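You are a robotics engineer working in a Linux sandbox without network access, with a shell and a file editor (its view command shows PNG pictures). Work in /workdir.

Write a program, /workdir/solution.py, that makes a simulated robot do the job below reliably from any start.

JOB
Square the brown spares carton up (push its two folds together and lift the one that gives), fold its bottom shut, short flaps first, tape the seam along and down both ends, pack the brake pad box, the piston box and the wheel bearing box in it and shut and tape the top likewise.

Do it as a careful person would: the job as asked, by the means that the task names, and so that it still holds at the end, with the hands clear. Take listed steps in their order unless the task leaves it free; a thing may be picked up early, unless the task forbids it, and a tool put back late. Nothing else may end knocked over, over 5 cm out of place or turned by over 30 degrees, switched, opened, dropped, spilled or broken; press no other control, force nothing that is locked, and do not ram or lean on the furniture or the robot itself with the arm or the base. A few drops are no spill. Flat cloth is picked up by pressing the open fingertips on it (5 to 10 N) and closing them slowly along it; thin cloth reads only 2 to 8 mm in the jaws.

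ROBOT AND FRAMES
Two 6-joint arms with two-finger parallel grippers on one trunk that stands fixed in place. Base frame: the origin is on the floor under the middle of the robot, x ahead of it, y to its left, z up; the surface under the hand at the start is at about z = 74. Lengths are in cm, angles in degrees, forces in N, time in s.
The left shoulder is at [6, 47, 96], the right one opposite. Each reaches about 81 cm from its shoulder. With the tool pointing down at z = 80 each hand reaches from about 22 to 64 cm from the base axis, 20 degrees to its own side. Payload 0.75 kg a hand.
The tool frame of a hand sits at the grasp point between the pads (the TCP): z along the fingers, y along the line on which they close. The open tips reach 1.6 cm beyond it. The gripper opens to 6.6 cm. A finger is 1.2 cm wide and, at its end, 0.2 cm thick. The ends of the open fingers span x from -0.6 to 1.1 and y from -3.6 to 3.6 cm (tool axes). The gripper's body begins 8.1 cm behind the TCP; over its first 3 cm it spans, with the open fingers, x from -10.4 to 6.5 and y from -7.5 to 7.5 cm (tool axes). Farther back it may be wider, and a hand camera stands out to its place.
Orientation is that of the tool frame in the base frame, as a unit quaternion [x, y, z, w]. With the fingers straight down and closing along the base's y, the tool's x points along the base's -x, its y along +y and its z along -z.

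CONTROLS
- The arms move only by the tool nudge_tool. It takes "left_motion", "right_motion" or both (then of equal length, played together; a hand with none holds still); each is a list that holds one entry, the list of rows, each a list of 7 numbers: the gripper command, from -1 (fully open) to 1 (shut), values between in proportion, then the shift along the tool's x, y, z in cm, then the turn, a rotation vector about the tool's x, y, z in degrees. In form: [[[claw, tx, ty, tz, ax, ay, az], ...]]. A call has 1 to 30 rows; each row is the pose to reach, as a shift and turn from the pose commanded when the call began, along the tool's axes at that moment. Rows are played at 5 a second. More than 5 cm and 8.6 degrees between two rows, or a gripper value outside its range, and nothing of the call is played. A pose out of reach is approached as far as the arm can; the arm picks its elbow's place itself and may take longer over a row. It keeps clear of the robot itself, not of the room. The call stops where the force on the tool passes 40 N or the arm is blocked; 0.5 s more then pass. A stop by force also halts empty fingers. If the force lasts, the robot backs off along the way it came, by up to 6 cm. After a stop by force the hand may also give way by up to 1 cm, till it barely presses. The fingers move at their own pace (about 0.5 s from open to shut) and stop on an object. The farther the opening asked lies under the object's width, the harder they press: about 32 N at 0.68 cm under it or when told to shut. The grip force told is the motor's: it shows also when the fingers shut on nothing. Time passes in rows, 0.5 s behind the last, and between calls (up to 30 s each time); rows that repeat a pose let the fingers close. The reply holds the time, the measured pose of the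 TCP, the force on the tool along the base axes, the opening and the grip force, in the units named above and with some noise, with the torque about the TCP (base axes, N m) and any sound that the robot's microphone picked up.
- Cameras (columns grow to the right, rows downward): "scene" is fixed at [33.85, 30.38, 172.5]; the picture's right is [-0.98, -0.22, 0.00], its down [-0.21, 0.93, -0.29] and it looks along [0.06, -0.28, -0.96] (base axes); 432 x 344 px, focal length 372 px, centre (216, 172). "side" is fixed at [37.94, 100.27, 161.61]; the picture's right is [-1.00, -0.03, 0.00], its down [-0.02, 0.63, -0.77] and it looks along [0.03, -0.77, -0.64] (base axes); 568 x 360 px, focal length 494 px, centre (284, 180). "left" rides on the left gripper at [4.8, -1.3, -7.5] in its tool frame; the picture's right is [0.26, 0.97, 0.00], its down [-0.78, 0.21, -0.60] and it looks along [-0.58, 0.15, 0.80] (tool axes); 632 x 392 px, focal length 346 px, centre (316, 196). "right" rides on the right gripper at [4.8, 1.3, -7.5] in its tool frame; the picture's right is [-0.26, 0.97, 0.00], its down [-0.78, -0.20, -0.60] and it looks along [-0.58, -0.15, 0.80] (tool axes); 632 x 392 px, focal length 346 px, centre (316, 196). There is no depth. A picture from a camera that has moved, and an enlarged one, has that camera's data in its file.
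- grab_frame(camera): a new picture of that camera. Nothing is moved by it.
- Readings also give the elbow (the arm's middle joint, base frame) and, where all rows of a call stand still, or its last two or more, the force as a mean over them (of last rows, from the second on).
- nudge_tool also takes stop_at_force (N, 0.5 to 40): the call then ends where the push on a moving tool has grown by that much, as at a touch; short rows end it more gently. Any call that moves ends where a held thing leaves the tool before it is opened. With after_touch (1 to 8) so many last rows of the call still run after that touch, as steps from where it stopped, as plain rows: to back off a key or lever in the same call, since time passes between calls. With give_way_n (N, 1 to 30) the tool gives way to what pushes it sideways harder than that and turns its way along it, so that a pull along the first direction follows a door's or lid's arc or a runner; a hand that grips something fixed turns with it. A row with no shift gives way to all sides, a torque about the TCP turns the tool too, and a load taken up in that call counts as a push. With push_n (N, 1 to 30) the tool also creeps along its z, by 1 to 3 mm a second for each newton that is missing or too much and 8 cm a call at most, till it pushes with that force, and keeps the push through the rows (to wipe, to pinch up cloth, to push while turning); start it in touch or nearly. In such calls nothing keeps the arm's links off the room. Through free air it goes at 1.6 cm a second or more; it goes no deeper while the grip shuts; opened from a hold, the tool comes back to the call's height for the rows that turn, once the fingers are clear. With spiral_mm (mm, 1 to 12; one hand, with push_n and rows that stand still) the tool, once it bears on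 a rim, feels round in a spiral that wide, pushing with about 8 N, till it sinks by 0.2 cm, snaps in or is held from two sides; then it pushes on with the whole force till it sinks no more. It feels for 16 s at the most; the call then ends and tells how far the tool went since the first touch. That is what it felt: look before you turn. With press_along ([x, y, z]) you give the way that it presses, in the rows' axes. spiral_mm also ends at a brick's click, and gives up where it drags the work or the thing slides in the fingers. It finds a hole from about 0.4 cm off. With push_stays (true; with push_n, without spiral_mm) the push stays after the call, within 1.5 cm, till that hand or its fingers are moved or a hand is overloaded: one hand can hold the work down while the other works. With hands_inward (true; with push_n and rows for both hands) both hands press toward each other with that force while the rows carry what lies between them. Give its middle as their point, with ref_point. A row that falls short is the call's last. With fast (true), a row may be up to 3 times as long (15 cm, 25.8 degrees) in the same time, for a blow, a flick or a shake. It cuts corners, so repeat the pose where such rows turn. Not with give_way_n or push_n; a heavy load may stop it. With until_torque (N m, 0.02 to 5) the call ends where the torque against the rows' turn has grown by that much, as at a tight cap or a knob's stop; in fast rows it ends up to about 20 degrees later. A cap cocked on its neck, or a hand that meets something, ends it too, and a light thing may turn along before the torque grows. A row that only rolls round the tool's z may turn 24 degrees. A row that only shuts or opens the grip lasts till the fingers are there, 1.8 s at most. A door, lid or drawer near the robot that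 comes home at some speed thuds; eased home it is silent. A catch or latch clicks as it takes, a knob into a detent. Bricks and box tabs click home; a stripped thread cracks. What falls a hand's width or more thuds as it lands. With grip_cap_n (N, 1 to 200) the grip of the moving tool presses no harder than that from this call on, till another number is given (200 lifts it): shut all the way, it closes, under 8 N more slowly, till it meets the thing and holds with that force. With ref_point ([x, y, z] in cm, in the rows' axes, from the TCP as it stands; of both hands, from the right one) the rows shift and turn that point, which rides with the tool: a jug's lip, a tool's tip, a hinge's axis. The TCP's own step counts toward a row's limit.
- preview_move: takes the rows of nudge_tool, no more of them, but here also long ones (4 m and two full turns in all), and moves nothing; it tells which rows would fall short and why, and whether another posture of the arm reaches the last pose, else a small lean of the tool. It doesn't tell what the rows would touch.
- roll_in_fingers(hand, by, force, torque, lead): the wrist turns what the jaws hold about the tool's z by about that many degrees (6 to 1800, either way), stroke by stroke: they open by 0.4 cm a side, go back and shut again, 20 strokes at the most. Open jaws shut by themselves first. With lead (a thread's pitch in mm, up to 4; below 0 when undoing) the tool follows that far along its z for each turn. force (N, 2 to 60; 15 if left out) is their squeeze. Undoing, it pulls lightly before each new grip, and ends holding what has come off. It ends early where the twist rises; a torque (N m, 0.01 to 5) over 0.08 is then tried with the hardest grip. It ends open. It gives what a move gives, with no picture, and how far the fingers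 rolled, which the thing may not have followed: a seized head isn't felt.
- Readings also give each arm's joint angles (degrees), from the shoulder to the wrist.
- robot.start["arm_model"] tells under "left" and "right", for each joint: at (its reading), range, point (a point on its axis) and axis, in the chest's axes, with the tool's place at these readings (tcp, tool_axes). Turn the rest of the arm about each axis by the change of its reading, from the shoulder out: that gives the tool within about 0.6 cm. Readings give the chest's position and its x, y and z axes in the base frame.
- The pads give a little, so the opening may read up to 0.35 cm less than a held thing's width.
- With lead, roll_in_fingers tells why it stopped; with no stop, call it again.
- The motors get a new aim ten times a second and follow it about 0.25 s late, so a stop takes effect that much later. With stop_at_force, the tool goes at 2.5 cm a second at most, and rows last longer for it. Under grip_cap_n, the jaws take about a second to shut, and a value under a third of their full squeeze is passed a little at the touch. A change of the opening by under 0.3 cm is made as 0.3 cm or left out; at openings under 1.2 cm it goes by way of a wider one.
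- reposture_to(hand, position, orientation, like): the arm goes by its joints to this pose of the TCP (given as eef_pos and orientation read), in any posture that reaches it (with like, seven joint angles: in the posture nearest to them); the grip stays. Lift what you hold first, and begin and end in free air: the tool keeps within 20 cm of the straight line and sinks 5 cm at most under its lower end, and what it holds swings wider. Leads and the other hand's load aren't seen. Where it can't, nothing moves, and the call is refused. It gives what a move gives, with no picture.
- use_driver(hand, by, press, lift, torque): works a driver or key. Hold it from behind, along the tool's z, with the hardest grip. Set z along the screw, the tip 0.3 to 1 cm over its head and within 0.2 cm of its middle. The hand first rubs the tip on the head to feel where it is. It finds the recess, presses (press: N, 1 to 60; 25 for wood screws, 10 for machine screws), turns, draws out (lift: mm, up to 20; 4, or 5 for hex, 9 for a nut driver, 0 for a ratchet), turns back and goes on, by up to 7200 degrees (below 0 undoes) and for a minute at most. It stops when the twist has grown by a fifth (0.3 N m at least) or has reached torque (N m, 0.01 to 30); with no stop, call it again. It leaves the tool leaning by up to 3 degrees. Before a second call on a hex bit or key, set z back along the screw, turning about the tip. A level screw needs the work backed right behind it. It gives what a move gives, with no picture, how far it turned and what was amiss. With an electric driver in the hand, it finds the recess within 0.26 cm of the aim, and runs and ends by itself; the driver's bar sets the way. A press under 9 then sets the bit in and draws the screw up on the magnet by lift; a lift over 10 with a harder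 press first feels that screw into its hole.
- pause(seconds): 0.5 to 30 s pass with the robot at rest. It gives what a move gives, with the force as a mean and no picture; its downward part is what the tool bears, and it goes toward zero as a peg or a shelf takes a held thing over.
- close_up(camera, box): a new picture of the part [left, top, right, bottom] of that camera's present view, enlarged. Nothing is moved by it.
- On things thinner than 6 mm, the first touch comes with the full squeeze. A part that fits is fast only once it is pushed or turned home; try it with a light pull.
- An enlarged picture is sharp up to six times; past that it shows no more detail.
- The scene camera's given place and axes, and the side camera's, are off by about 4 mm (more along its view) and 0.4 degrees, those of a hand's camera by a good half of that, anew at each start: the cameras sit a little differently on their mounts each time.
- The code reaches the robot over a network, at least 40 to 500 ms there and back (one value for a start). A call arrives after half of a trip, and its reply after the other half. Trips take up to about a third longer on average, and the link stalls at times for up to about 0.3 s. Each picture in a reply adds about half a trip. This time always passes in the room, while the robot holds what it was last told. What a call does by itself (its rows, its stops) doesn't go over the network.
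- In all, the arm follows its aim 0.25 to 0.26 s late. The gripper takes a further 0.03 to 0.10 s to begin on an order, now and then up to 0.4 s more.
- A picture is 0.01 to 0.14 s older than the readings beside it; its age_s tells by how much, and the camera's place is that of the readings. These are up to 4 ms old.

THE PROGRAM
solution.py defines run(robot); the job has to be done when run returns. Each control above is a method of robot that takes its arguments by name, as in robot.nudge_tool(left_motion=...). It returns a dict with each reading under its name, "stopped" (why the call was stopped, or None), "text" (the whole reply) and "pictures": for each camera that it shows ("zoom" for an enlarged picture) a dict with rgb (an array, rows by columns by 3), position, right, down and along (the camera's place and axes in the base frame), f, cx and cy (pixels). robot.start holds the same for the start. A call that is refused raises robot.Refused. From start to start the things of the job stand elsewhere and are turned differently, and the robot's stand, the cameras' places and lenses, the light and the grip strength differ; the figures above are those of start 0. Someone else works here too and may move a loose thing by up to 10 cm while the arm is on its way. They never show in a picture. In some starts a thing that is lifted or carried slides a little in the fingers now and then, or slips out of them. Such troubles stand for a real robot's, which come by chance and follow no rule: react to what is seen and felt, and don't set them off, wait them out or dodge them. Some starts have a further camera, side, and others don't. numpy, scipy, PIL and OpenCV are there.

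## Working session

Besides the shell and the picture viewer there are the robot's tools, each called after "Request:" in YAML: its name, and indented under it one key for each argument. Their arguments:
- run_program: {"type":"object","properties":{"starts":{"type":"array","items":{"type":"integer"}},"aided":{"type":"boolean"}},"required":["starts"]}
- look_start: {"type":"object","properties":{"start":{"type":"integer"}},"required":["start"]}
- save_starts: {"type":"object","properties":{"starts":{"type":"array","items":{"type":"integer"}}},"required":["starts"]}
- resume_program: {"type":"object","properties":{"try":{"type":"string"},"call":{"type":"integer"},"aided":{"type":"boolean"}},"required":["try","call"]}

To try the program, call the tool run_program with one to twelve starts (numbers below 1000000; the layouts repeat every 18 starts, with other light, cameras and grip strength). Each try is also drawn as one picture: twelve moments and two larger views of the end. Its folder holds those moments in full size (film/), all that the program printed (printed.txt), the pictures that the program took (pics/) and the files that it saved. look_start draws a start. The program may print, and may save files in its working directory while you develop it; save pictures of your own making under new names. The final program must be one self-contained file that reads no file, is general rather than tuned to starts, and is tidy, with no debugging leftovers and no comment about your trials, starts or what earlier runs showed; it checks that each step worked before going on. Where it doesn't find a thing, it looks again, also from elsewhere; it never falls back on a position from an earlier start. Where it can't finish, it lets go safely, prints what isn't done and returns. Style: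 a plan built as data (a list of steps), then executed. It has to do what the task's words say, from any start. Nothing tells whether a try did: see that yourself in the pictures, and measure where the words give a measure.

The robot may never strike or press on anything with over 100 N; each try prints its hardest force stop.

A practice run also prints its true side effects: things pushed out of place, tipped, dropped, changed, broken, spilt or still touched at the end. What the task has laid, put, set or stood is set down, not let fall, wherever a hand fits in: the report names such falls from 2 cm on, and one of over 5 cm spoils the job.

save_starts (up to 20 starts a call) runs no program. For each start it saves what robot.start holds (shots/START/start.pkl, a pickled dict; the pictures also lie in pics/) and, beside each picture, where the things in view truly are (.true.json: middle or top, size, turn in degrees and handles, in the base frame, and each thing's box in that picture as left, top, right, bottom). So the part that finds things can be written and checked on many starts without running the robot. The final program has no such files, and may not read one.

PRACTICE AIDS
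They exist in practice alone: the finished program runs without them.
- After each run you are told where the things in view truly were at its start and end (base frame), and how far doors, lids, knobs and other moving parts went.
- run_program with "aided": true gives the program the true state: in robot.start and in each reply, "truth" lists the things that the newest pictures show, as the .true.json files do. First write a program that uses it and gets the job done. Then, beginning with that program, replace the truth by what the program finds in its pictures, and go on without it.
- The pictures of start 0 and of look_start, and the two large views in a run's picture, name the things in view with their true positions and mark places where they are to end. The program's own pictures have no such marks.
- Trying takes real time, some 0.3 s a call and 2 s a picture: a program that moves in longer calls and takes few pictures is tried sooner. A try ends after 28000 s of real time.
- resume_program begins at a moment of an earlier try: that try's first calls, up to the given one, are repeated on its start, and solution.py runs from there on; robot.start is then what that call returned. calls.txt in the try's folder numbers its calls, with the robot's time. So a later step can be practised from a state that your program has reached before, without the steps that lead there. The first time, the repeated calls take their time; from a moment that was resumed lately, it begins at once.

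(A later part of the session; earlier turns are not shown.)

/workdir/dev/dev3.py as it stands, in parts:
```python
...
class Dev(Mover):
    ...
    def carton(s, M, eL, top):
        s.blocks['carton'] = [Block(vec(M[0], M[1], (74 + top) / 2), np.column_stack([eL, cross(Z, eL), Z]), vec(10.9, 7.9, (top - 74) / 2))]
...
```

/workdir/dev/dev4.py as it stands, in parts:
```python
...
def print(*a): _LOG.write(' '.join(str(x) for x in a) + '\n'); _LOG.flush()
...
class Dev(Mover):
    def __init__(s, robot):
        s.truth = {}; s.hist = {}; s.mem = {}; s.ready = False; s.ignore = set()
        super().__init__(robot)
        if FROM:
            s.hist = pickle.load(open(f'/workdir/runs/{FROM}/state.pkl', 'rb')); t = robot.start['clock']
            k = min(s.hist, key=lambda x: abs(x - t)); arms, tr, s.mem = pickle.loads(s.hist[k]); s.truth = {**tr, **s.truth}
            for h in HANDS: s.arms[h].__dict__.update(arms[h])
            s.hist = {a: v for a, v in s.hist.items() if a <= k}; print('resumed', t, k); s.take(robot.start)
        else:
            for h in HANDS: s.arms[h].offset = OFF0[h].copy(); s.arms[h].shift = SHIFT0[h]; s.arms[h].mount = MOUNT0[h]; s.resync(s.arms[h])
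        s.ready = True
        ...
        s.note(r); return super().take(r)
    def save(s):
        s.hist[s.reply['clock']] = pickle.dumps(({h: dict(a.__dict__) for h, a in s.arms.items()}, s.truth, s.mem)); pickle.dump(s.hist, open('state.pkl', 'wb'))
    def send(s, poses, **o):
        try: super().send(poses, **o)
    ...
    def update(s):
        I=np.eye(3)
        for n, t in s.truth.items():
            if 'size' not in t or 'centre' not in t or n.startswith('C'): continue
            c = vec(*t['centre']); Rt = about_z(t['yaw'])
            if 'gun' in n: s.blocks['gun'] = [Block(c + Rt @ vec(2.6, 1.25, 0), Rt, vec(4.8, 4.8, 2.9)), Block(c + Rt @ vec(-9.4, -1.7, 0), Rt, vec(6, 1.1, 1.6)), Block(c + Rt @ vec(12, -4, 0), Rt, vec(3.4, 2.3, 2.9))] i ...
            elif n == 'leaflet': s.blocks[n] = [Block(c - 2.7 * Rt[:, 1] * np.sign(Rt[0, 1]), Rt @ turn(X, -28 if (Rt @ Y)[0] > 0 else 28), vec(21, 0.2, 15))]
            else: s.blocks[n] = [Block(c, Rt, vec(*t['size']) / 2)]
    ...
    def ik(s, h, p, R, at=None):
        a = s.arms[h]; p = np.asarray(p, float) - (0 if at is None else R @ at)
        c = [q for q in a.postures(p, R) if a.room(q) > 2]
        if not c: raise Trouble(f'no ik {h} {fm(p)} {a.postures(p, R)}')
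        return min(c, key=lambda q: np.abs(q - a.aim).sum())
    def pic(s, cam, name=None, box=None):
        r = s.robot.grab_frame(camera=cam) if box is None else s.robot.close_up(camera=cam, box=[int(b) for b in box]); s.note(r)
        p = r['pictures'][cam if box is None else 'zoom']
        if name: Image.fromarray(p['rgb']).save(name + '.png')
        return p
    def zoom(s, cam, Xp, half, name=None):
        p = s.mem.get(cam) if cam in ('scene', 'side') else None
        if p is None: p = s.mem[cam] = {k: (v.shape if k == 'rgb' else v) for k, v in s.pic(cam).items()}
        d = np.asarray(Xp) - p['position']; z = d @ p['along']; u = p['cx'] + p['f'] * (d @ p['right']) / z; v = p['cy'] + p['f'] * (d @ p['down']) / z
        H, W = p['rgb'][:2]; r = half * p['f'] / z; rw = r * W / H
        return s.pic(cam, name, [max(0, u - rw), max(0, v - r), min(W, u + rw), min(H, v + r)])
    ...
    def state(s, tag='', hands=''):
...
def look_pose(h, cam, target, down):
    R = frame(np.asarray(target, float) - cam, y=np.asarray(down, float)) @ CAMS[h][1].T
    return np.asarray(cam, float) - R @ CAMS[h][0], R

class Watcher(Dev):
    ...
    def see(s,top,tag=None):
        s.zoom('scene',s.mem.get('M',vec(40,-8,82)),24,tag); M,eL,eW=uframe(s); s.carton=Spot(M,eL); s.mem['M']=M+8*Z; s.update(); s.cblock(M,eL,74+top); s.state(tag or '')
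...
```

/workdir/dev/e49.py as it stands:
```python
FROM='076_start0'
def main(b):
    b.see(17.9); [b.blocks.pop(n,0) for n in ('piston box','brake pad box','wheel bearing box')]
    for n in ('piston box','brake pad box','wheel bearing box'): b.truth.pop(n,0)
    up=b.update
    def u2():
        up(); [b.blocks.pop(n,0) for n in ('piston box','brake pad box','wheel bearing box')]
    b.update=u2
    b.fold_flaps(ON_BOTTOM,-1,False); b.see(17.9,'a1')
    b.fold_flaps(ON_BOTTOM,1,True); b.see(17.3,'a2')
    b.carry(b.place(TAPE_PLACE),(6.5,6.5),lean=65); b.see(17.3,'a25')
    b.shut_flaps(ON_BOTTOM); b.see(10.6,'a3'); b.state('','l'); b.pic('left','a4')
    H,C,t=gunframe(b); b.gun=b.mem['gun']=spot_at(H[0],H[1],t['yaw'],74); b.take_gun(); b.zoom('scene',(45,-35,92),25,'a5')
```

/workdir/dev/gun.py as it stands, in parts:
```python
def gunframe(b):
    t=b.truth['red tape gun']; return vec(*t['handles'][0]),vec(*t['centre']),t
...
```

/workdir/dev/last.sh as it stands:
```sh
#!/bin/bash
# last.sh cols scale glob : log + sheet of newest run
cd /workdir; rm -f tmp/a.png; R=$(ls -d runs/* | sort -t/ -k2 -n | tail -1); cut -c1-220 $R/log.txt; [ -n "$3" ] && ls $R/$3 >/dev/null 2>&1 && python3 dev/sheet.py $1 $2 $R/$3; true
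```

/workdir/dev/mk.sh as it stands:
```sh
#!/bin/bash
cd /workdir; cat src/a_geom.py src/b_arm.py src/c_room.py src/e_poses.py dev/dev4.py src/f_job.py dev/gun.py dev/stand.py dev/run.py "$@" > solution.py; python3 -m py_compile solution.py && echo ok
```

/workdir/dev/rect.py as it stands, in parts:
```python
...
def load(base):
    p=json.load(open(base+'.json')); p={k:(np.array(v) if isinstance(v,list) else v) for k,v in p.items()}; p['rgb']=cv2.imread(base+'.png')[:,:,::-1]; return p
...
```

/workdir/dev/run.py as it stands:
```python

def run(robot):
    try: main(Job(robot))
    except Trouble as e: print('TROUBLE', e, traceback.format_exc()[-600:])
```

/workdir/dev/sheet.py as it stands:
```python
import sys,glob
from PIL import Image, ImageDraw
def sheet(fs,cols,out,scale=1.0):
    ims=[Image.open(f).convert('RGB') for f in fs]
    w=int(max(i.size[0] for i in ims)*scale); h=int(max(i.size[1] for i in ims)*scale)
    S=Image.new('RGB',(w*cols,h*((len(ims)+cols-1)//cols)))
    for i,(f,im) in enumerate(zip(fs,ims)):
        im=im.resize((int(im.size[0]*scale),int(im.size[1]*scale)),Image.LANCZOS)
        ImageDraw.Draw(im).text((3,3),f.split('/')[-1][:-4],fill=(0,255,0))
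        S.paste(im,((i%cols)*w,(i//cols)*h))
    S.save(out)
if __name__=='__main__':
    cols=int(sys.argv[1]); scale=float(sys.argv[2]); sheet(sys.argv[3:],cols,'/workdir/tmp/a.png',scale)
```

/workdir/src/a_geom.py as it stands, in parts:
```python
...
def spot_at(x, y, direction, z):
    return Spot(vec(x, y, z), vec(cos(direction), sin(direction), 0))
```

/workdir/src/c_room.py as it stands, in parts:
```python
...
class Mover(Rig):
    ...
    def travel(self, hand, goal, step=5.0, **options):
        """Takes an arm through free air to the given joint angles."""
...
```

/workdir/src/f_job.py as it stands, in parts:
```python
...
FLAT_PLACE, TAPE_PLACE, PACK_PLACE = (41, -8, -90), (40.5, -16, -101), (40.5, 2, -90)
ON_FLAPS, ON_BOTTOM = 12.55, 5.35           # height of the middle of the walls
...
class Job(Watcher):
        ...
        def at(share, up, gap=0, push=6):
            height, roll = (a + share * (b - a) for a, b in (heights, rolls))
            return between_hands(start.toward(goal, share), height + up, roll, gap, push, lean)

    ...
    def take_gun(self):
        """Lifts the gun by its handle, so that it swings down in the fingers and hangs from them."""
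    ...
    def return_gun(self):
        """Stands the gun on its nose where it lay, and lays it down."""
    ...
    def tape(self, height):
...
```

Request:
resume_program:
  try: "076_start0"
  call: 261
  aided: true

```text
start 0: the program crashed; ended at 651 s after 39 calls; force stops 0; side effects: spares carton back top is still touched; spares carton front top is still touched; picture: runs/077_start0/film.png
truly, at the start (base frame, cm): brown spares carton middle [44.7, -6.8, 74.2], turned -95.0 degrees; brake pad box middle [35.7, 30.8, 75.5], turned -66.0 degrees; brown spares carton inside top [40.2, -6.5, 81.8], turned -95.0 degrees; piston box middle [56.8, 17.9, 76.6], turned -100.0 degrees; wheel bearing box middle [49.8, 30.1, 75.4], turned -20.0 degrees; brown spares carton left bottom flap middle [36.5, -3.1, 74.8], turned to 0.0 degrees (shut 90.0, open 0.0); brown spares carton front bottom flap middle [35.8, -6.1, 74.2], turned to 0.0 degrees (shut 90.0, open 0.0); brown spares carton left wall middle [44.9, -3.8, 74.8], turned to 2.0 degrees (shut 90.0, open 0.0); brown spares carton back bottom flap middle [34.5, -21.0, 75.1], turned to 0.0 degrees (shut 90.0, open 0.0); brown spares carton back wall middle [43.3, -21.8, 75.1], turned to 178.0 degrees (shut 90.0, open 0.0); brown spares carton left top flap middle [53.4, -4.6, 74.8], turned to 0.0 degrees (shut 90.0, open 0.0); brown spares carton front top flap middle [53.5, -7.6, 74.2], turned to 0.0 degrees (shut 90.0, open 0.0); brown spares carton back top flap middle [52.2, -22.6, 75.1], turned to 0.0 degrees (shut 90.0, open 0.0); leaflet middle [71.5, -12.5, 87.3], turned -109.0 degrees
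truly, at the end (base frame, cm): brown spares carton middle [46.5, -17.0, 79.2], turned -101.0 degrees; brake pad box middle [39.2, -19.8, 76.2], turned 132.0 degrees; piston box middle [41.5, -11.0, 77.3], turned 30.0 degrees; wheel bearing box middle [39.9, -19.4, 79.1], turned -50.0 degrees; brown spares carton back top flap middle [35.2, -14.7, 84.4], turned to 89.6 degrees (shut 90.0, open 0.0); brown spares carton front top flap middle [42.8, -16.3, 84.3], turned to 90.3 degrees (shut 90.0, open 0.0); brown spares carton left top flap middle [40.3, -8.8, 84.0], turned to 90.0 degrees (shut 90.0, open 0.0); brown spares carton right top flap middle [37.6, -22.2, 84.0], turned to 90.0 degrees (shut 90.0, open 0.0); brown spares carton back wall middle [31.4, -14.0, 79.3], turned to 90.0 degrees (shut 90.0, open 0.0); brown spares carton left wall middle [41.0, -5.0, 79.3], turned to 90.0 degrees (shut 90.0, open 0.0); brown spares carton right wall middle [36.8, -26.0, 79.3], turned to 90.0 degrees (shut 90.0, open 0.0); red tape gun middle [44.9, -43.4, 76.9], turned -1.0 degrees; leaflet middle [71.5, -12.5, 87.3], turned -109.0 degrees
truly, parts that move: brown spares carton left bottom flap turns from 90 (shut) to 0 (open) degrees: 0 at the start, 0 to 89.7 on the way, 89.7 at the end; brown spares carton front bottom flap turns from 90 (shut) to 0 (open) degrees: 0 at the start, 0 to 89.7 on the way, 89.6 at the end; brown spares carton left wall turns from 90 (shut) to 0 (open) degrees: 2 at the start, 2 to 90 on the way, 90 at the end; brown spares carton back bottom flap turns from 90 (shut) to 0 (open) degrees: 0 at the start, 0 to 89.6 on the way, 89.6 at the end; brown spares carton back wall turns from 90 (shut) to 0 (open) degrees: 178 at the start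, 90 to 178 on the way, 90 at the end; brown spares carton left top flap turns from 90 (shut) to 0 (open) degrees: 0 at the start, 0 to 100.2 on the way, 90 at the end; brown spares carton front top flap turns from 90 (shut) to 0 (open) degrees: 0 at the start, -1.2 to 90.3 on the way, 90.3 at the end; brown spares carton back top flap turns from 90 (shut) to 0 (open) degrees: 0 at the start, 0 to 89.6 on the way, 89.6 at the end
Traceback (most recent call last):
  File "solution.py", line 892, in run
    try: main(Job(robot))
         ~~~~^^^^^^^^^^^^
  File "solution.py", line 906, in main
    H,C,t=gunframe(b); b.gun=b.mem['gun']=spot_at(H[0],H[1],t['yaw'],74); b.take_gun(); b.zoom('scene',(45,-35,92),25,'a5')
                                                                          ~~~~~~~~~~^^
  File "solution.py", line 747, in take_gun
    self.get_ready({'right': come + rise}, ('gun',))
    ~~~~~~~~~~~~~~^^^^^^^^^^^^^^^^^^^^^^^^^^^^^^^^^^
  File "solution.py", line 486, in get_ready
    self.travel(hand, goals[hand], **options)
    ~~~~~~~~~~~^^^^^^^^^^^^^^^^^^^^^^^^^^^^^^
  File "solution.py", line 458, in travel
    self.glide(hand, self.route(hand, goal, **options), step)
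    ~~~~~~~~~~^^^^^^^^^^^^^^^^^^^^^^^^^^^^^^^^^^^^^^^^^^^^^^^
  File "solution.py", line 295, in glide
    self.play({hand: rows})
    ~~~~~~~~~^^^^^^^^^^^^^^
  File "solution.py", line 305, in play
    self.send(poses, **options)
    ~~~~~~~~~^^^^^^^^^^^^^^^^^^
  File "solution.py", line 590, in send
    finally: s.save()
             ~~~~~~^^
  File "solution.py", line 587, in save
    s.hist[s.reply['clock']] = pickle.dumps(({h: dict(a.__dict__) for h, a in s.arms.items()}, s.truth, s.mem)); pickle.dump(s.hist, open('state.pkl', 'wb'))
                               ~~~~~~~~~~~~^^^^^^^^^^^^^^^^^^^^^^^^^^^^^^^^^^^^^^^^^^^^^^^^^^^^^^^^^^^^^^^^^^^^
_pickle.PicklingError: Can't pickle <class '<run_path>.Spot'>: import of module '<run_path>' failed
```

```bash
cd /workdir && dev/last.sh 4 0.6 '[ag]*.png'
```

```text
resumed 532.8 532.8
[532.8]  C(47.9 0.9 79.2) y-91 t89 W(90.0) b(90 90 90 89) t(1 1 -1 1)
[567.3] a1 C(47.9 0.9 79.2) y-91 t89 W(90.0) b(90 90 90 89) t(84 83 -1 26)
[598.3] a2 C(47.9 0.9 79.2) y-91 t89 W(90.0) b(90 90 90 90) t(84 84 28 26)
[613.4] a25 C(46.5 -17.0 79.2) y-101 t89 W(90.0) b(90 90 90 90) t(84 84 28 26)
[643.2] a3 C(46.5 -17.0 79.2) y-101 t90 W(90.0) b(90 90 90 90) t(90 90 90 90)
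[643.2]  C(46.5 -17.0 79.2) y-101 t90 W(90.0) b(90 90 90 90) t(90 90 90 90) |l(40.3 -15.7 84.4) e(-0.4 -0.3 -0.3) F(-7 13 24)
```

View /workdir/tmp/a.png

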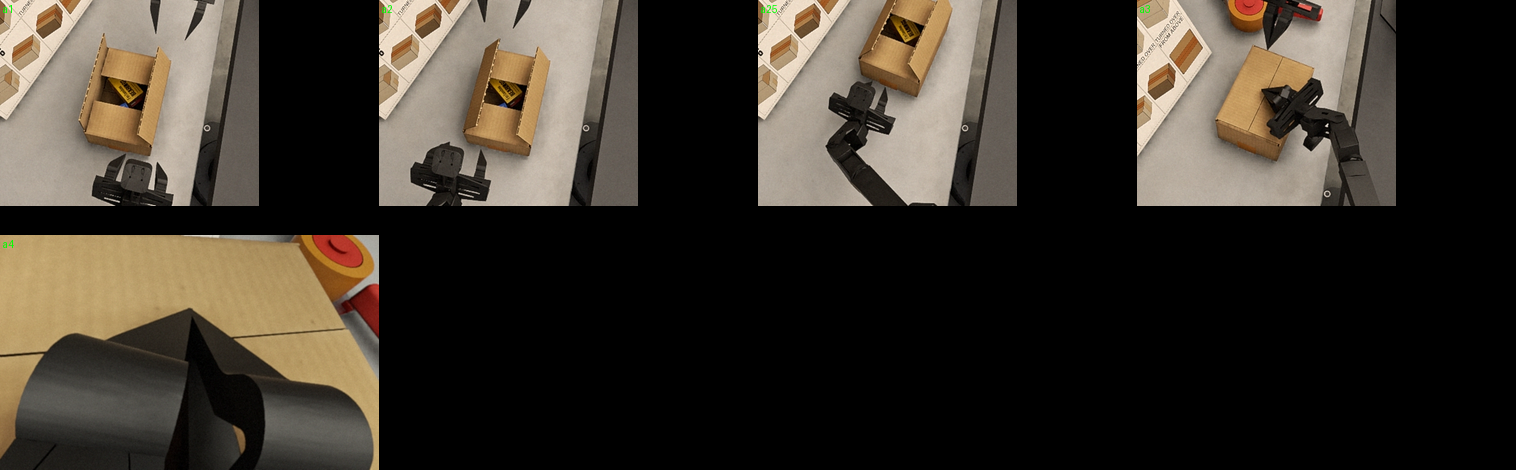

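```bash
cd /workdir
grep -n "mem\[" dev/dev4.py dev/e49.py | cut -c1-120; tail -8 runs/077_start0/calls.txt; python3 -c "
import pickle;h=pickle.load(open('runs/077_start0/state.pkl','rb'));print(sorted(h)[-5:])"
```

```text
dev/dev4.py:74:        if p is None: p = s.mem[cam] = {k: (v.shape if k == 'rgb' else v) for k, v in s.pic(cam).items()}
dev/dev4.py:101:        s.grip=s.mem['grip']=Grip(h,math.degrees(math.atan2(d[2],-d[0]))); gunrel(s)
dev/dev4.py:104:        s.zoom('scene',s.mem.get('M',vec(40,-8,82)),24,tag); M,eL,eW=uframe(s); s.carton=Spot(M,eL); s.m
dev/e49.py:13:    H,C,t=gunframe(b); b.gun=b.mem['gun']=spot_at(H[0],H[1],t['yaw'],74); b.take_gun(); b.zoom('scene',(45
293 631.0 s nudge_tool
294 632.9 s nudge_tool
295 636.2 s nudge_tool
296 640.8 s nudge_tool
297 643.2 s nudge_tool
298 643.6 s close_up
299 644.3 s grab_frame
300 650.6 s nudge_tool
[631.0, 632.9, 636.2, 640.8, 643.2]
```

```bash
cd /workdir && python3 - <<'EOF'
open('dev/run.py','w').write('''
def run(robot):
    import types; m=types.ModuleType(__name__); m.__dict__.update(globals()); sys.modules[__name__]=m
    try: main(Job(robot))
    except Trouble as e: print('TROUBLE', e, traceback.format_exc()[-600:])
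    except Exception as e: print('CRASH', traceback.format_exc()[-1200:])
''')
s=open('dev/dev4.py').read()
s=s.replace("s.hist = {a: v for a, v in s.hist.items() if a <= k};","s.__dict__.update(s.mem.get('job',{})); s.hist = {a: v for a, v in s.hist.items() if a <= k};")
s=s.replace("    def save(s):\n","    def save(s):\n        s.mem['job']={k:v for k,v in s.__dict__.items() if k not in ('robot','reply','hist','arms','mem','truth','update')}\n")
open('dev/dev4.py','w').write(s)
EOF
cat > dev/e50.py <<'EOF'
FROM='077_start0'
def main(b):
    b.see(10.6); [b.blocks.pop(n,0) for n in ('piston box','brake pad box','wheel bearing box')]
    H,C,t=gunframe(b); b.gun=spot_at(H[0],H[1],t['yaw'],74); b.take_gun(); b.zoom('scene',(45,-35,92),25,'a5')
    b.tape(ON_BOTTOM); b.return_gun(); b.see(10.6,'z0'); print(b.truth['red tape gun'])
    p,R=look_pose('right',b.carton.at(28,0,22),b.carton.at(11,0,7),-Z); b.travel('right',b.ik('right',p,R)); b.pic('right','z1'); b.zoom('side',b.carton.at(-11,0,8),10,'z2')
EOF
dev/mk.sh dev/e50.py
```

```text
ok
```

Request:
resume_program:
  try: "077_start0"
  call: 297
  aided: true

```text
start 0: the program ran to its end; ended at 698 s after 20 calls; force stops 0; side effects: spares gun is still touched; picture: runs/078_start0/film.png
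truly, at the start (base frame, cm): brown spares carton middle [44.7, -6.8, 74.2], turned -95.0 degrees; brake pad box middle [35.7, 30.8, 75.5], turned -66.0 degrees; brown spares carton inside top [40.2, -6.5, 81.8], turned -95.0 degrees; piston box middle [56.8, 17.9, 76.6], turned -100.0 degrees; wheel bearing box middle [49.8, 30.1, 75.4], turned -20.0 degrees; brown spares carton left bottom flap middle [36.5, -3.1, 74.8], turned to 0.0 degrees (shut 90.0, open 0.0); brown spares carton front bottom flap middle [35.8, -6.1, 74.2], turned to 0.0 degrees (shut 90.0, open 0.0); brown spares carton left wall middle [44.9, -3.8, 74.8], turned to 2.0 degrees (shut 90.0, open 0.0); brown spares carton back bottom flap middle [34.5, -21.0, 75.1], turned to 0.0 degrees (shut 90.0, open 0.0); brown spares carton back wall middle [43.3, -21.8, 75.1], turned to 178.0 degrees (shut 90.0, open 0.0); brown spares carton left top flap middle [53.4, -4.6, 74.8], turned to 0.0 degrees (shut 90.0, open 0.0); brown spares carton front top flap middle [53.5, -7.6, 74.2], turned to 0.0 degrees (shut 90.0, open 0.0); brown spares carton back top flap middle [52.2, -22.6, 75.1], turned to 0.0 degrees (shut 90.0, open 0.0); leaflet middle [71.5, -12.5, 87.3], turned -109.0 degrees
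truly, at the end (base frame, cm): brown spares carton middle [46.5, -17.1, 79.2], turned -101.0 degrees; brake pad box middle [39.2, -19.8, 76.2], turned 132.0 degrees; piston box middle [41.5, -11.0, 77.3], turned 30.0 degrees; wheel bearing box middle [39.9, -19.4, 79.1], turned -50.0 degrees; brown spares carton back top flap middle [35.2, -14.8, 84.3], turned to 90.2 degrees (shut 90.0, open 0.0); brown spares carton back wall middle [31.4, -14.0, 79.3], turned to 90.0 degrees (shut 90.0, open 0.0); brown spares carton left top flap middle [40.3, -8.8, 83.9], turned to 90.0 degrees (shut 90.0, open 0.0); brown spares carton right top flap middle [37.6, -22.3, 83.9], turned to 90.0 degrees (shut 90.0, open 0.0); brown spares carton front top flap middle [42.7, -16.3, 84.3], turned to 90.3 degrees (shut 90.0, open 0.0); red tape gun middle [40.8, -7.7, 100.6], turned 79.0 degrees; brown spares carton left wall middle [41.0, -5.1, 79.3], turned to 90.0 degrees (shut 90.0, open 0.0); brown spares carton right wall middle [36.8, -26.0, 79.3], turned to 90.0 degrees (shut 90.0, open 0.0); brown spares carton left bottom flap middle [40.3, -8.8, 74.6], turned to 89.7 degrees (shut 90.0, open 0.0); brown spares carton right bottom flap middle [37.6, -22.3, 74.6], turned to 89.7 degrees (shut 90.0, open 0.0); brown spares carton front bottom flap middle [42.7, -16.3, 74.2], turned to 89.9 degrees (shut 90.0, open 0.0); leaflet middle [71.5, -12.5, 87.3], turned -109.0 degrees
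truly, parts that move: brown spares carton left bottom flap turns from 90 (shut) to 0 (open) degrees: 0 at the start, 0 to 89.7 on the way, 89.7 at the end; brown spares carton front bottom flap turns from 90 (shut) to 0 (open) degrees: 0 at the start, 0 to 89.9 on the way, 89.9 at the end; brown spares carton left wall turns from 90 (shut) to 0 (open) degrees: 2 at the start, 2 to 90.1 on the way, 90 at the end; brown spares carton back bottom flap turns from 90 (shut) to 0 (open) degrees: 0 at the start, 0 to 89.9 on the way, 89.9 at the end; brown spares carton back wall turns from 90 (shut) to 0 (open) degrees: 178 at the start, 89.9 to 178 on the way, 90 at the end; brown spares carton left top flap turns from 90 (shut) to 0 (open) degrees: 0 at the start, 0 to 100.2 on the way, 90 at the end; brown spares carton front top flap turns from 90 (shut) to 0 (open) degrees: 0 at the start, -1.1 to 90.3 on the way, 90.3 at the end; brown spares carton back top flap turns from 90 (shut) to 0 (open) degrees: 0 at the start, 0 to 90.2 on the way, 90.2 at the end
```

```bash
cd /workdir && dev/last.sh 6 0.5 '[agmz]*.png' | sed -E 's/W\(90.0\) b\([0-9 ]*\)//'
```

```text
resumed 643.2 643.2
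[643.2]  C(46.5 -17.0 79.2) y-101 t90  t(90 90 90 90)
  gun  h(-0.2 -0.1 0.1) piv 99 wob -0.4 yaw-2.0 tilt66 z[76.8, 107.3] w2.18 M[-0.1, 0.11, 0.04]
  gun  h(-0.2 -0.1 0.1) piv 101 wob -0.7 yaw-2.0 tilt61 z[78.3, 108.0] w2.18 M[-0.05, 0.44, -0.04]
[674.9] wall C(46.5 -17.1 79.2) y-101 t90 W(90.1) b(90 90 90 90) t(90 90 90 90) |l(40.3 -15.8 84.4) e(-0.4 -0.4 -0.3) F(-6 9 25) |r(41.3 -2.6 80.1) e(-0.1 0.2 0.3) F(-4 -5 -6)
      roller (-13.5 -0.1 -4.6) phi 19 side -0 M [-0.12, 0.05, -0.03]
[681.7] stick C(46.5 -17.1 79.2) y-101 t90 W(90.1) b(90 90 90 90) t(90 90 90 90) |l(40.2 -15.8 84.4) e(-0.4 -0.4 -0.3) F(-1 -4 21) |r(41.1 -3.5 80.1) e(-0.1 0.4 0.3) F(-2 6 -4)
      roller (-12.3 0.0 -4.8) phi 19 side -0 M [2.15, -0.25, -0.13]
   >> 686.5 ['heard=rip, rip']
[686.5] up C(46.5 -17.1 79.2) y-101 t90  t(90 90 90 90) |l(40.2 -15.7 84.4) e(-0.4 -0.4 -0.3) F(-3 -2 23) |r(41.5 -4.0 84.1) e(0.2 -0.1 0.7) F(7 13 -2)
      roller (-12.2 0.6 -0.6) phi 25 side 1 M [0.91, -0.14, -0.07]
   >> 694.1 ['heard=rip']
[694.1] edge C(46.5 -17.1 79.2) y-101 t90  t(90 90 90 90) |l(40.8 -15.5 84.4) e(0.1 -0.1 -0.3) F(1 -4 20) |r(40.9 -6.8 85.8) e(0.2 -0.1 0.2) F(4 5 3)
      roller (-9.2 0.2 0.9) phi 24 side -0 M [0.04, 0.08, 0.0]
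   >> 698.1 ["left hand out of reach, approached as far as the arm can=row 12 (row 12: the arm would meet the robot's body; short by 3.1 cm and 2.0 degrees)"]
TROUBLE a move ended early: out of reach solution.py", line 285, in move
    self.play({hand: steps + steps[-1:] * hold for hand, steps in rows.items()}, **options)
    ~~~~~~~~~^^^^^^^^^^^^^^^^^^^^^^^^^^^^^^^^^^^^^^^^^^^^^^^^^^^^^^^^^^^^^^^^^^^^^^^^^^^^^^
  File "solution.py", line 305, in play
    self.send(poses, **options)
    ~~~~~~~~~^^^^^^^^^^^^^^^^^^
  File "solution.py", line 590, in send
    try: super().send(poses, **o)
         ~~~~~~~~~~~~^^^^^^^^^^^^
  File "solution.py", line 330, in send
    raise Trouble(f"a move ended early: {reply['stopped'] or 'out of reach'}")
<run_path>.Trouble: a move ended early: out of reach
```

View /workdir/tmp/a.png

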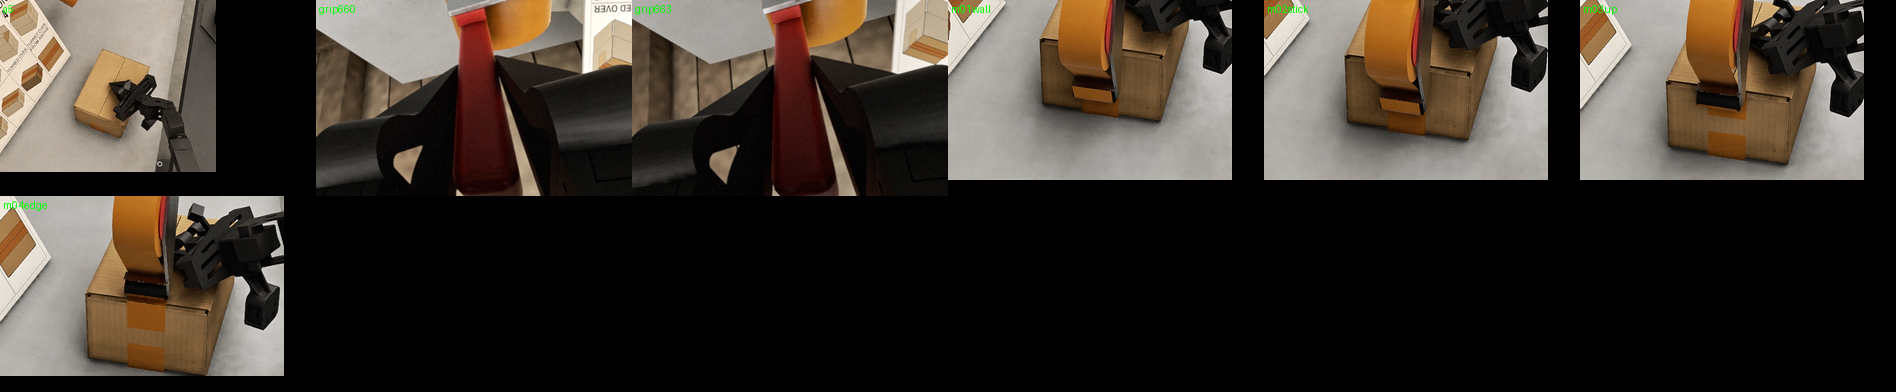

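```bash
cd /workdir && wc -l src/*.py dev/dev4.py dev/mk.sh dev/last.sh dev/mock.py dev/e50.py && cat dev/mk.sh dev/last.sh
```

```text
  113 src/a_geom.py
  249 src/b_arm.py
  124 src/c_room.py
   61 src/e_poses.py
  156 src/f_job.py
  109 dev/dev4.py
    2 dev/mk.sh
    3 dev/last.sh
   21 dev/mock.py
    6 dev/e50.py
  844 total
#!/bin/bash
cd /workdir; cat src/a_geom.py src/b_arm.py src/c_room.py src/e_poses.py dev/dev4.py src/f_job.py dev/gun.py dev/stand.py dev/run.py "$@" > solution.py; python3 -m py_compile solution.py && echo ok
#!/bin/bash
# last.sh cols scale glob : log + sheet of newest run
cd /workdir; rm -f tmp/a.png; R=$(ls -d runs/* | sort -t/ -k2 -n | tail -1); cut -c1-220 $R/log.txt; [ -n "$3" ] && ls $R/$3 >/dev/null 2>&1 && python3 dev/sheet.py $1 $2 $R/$3; true
```

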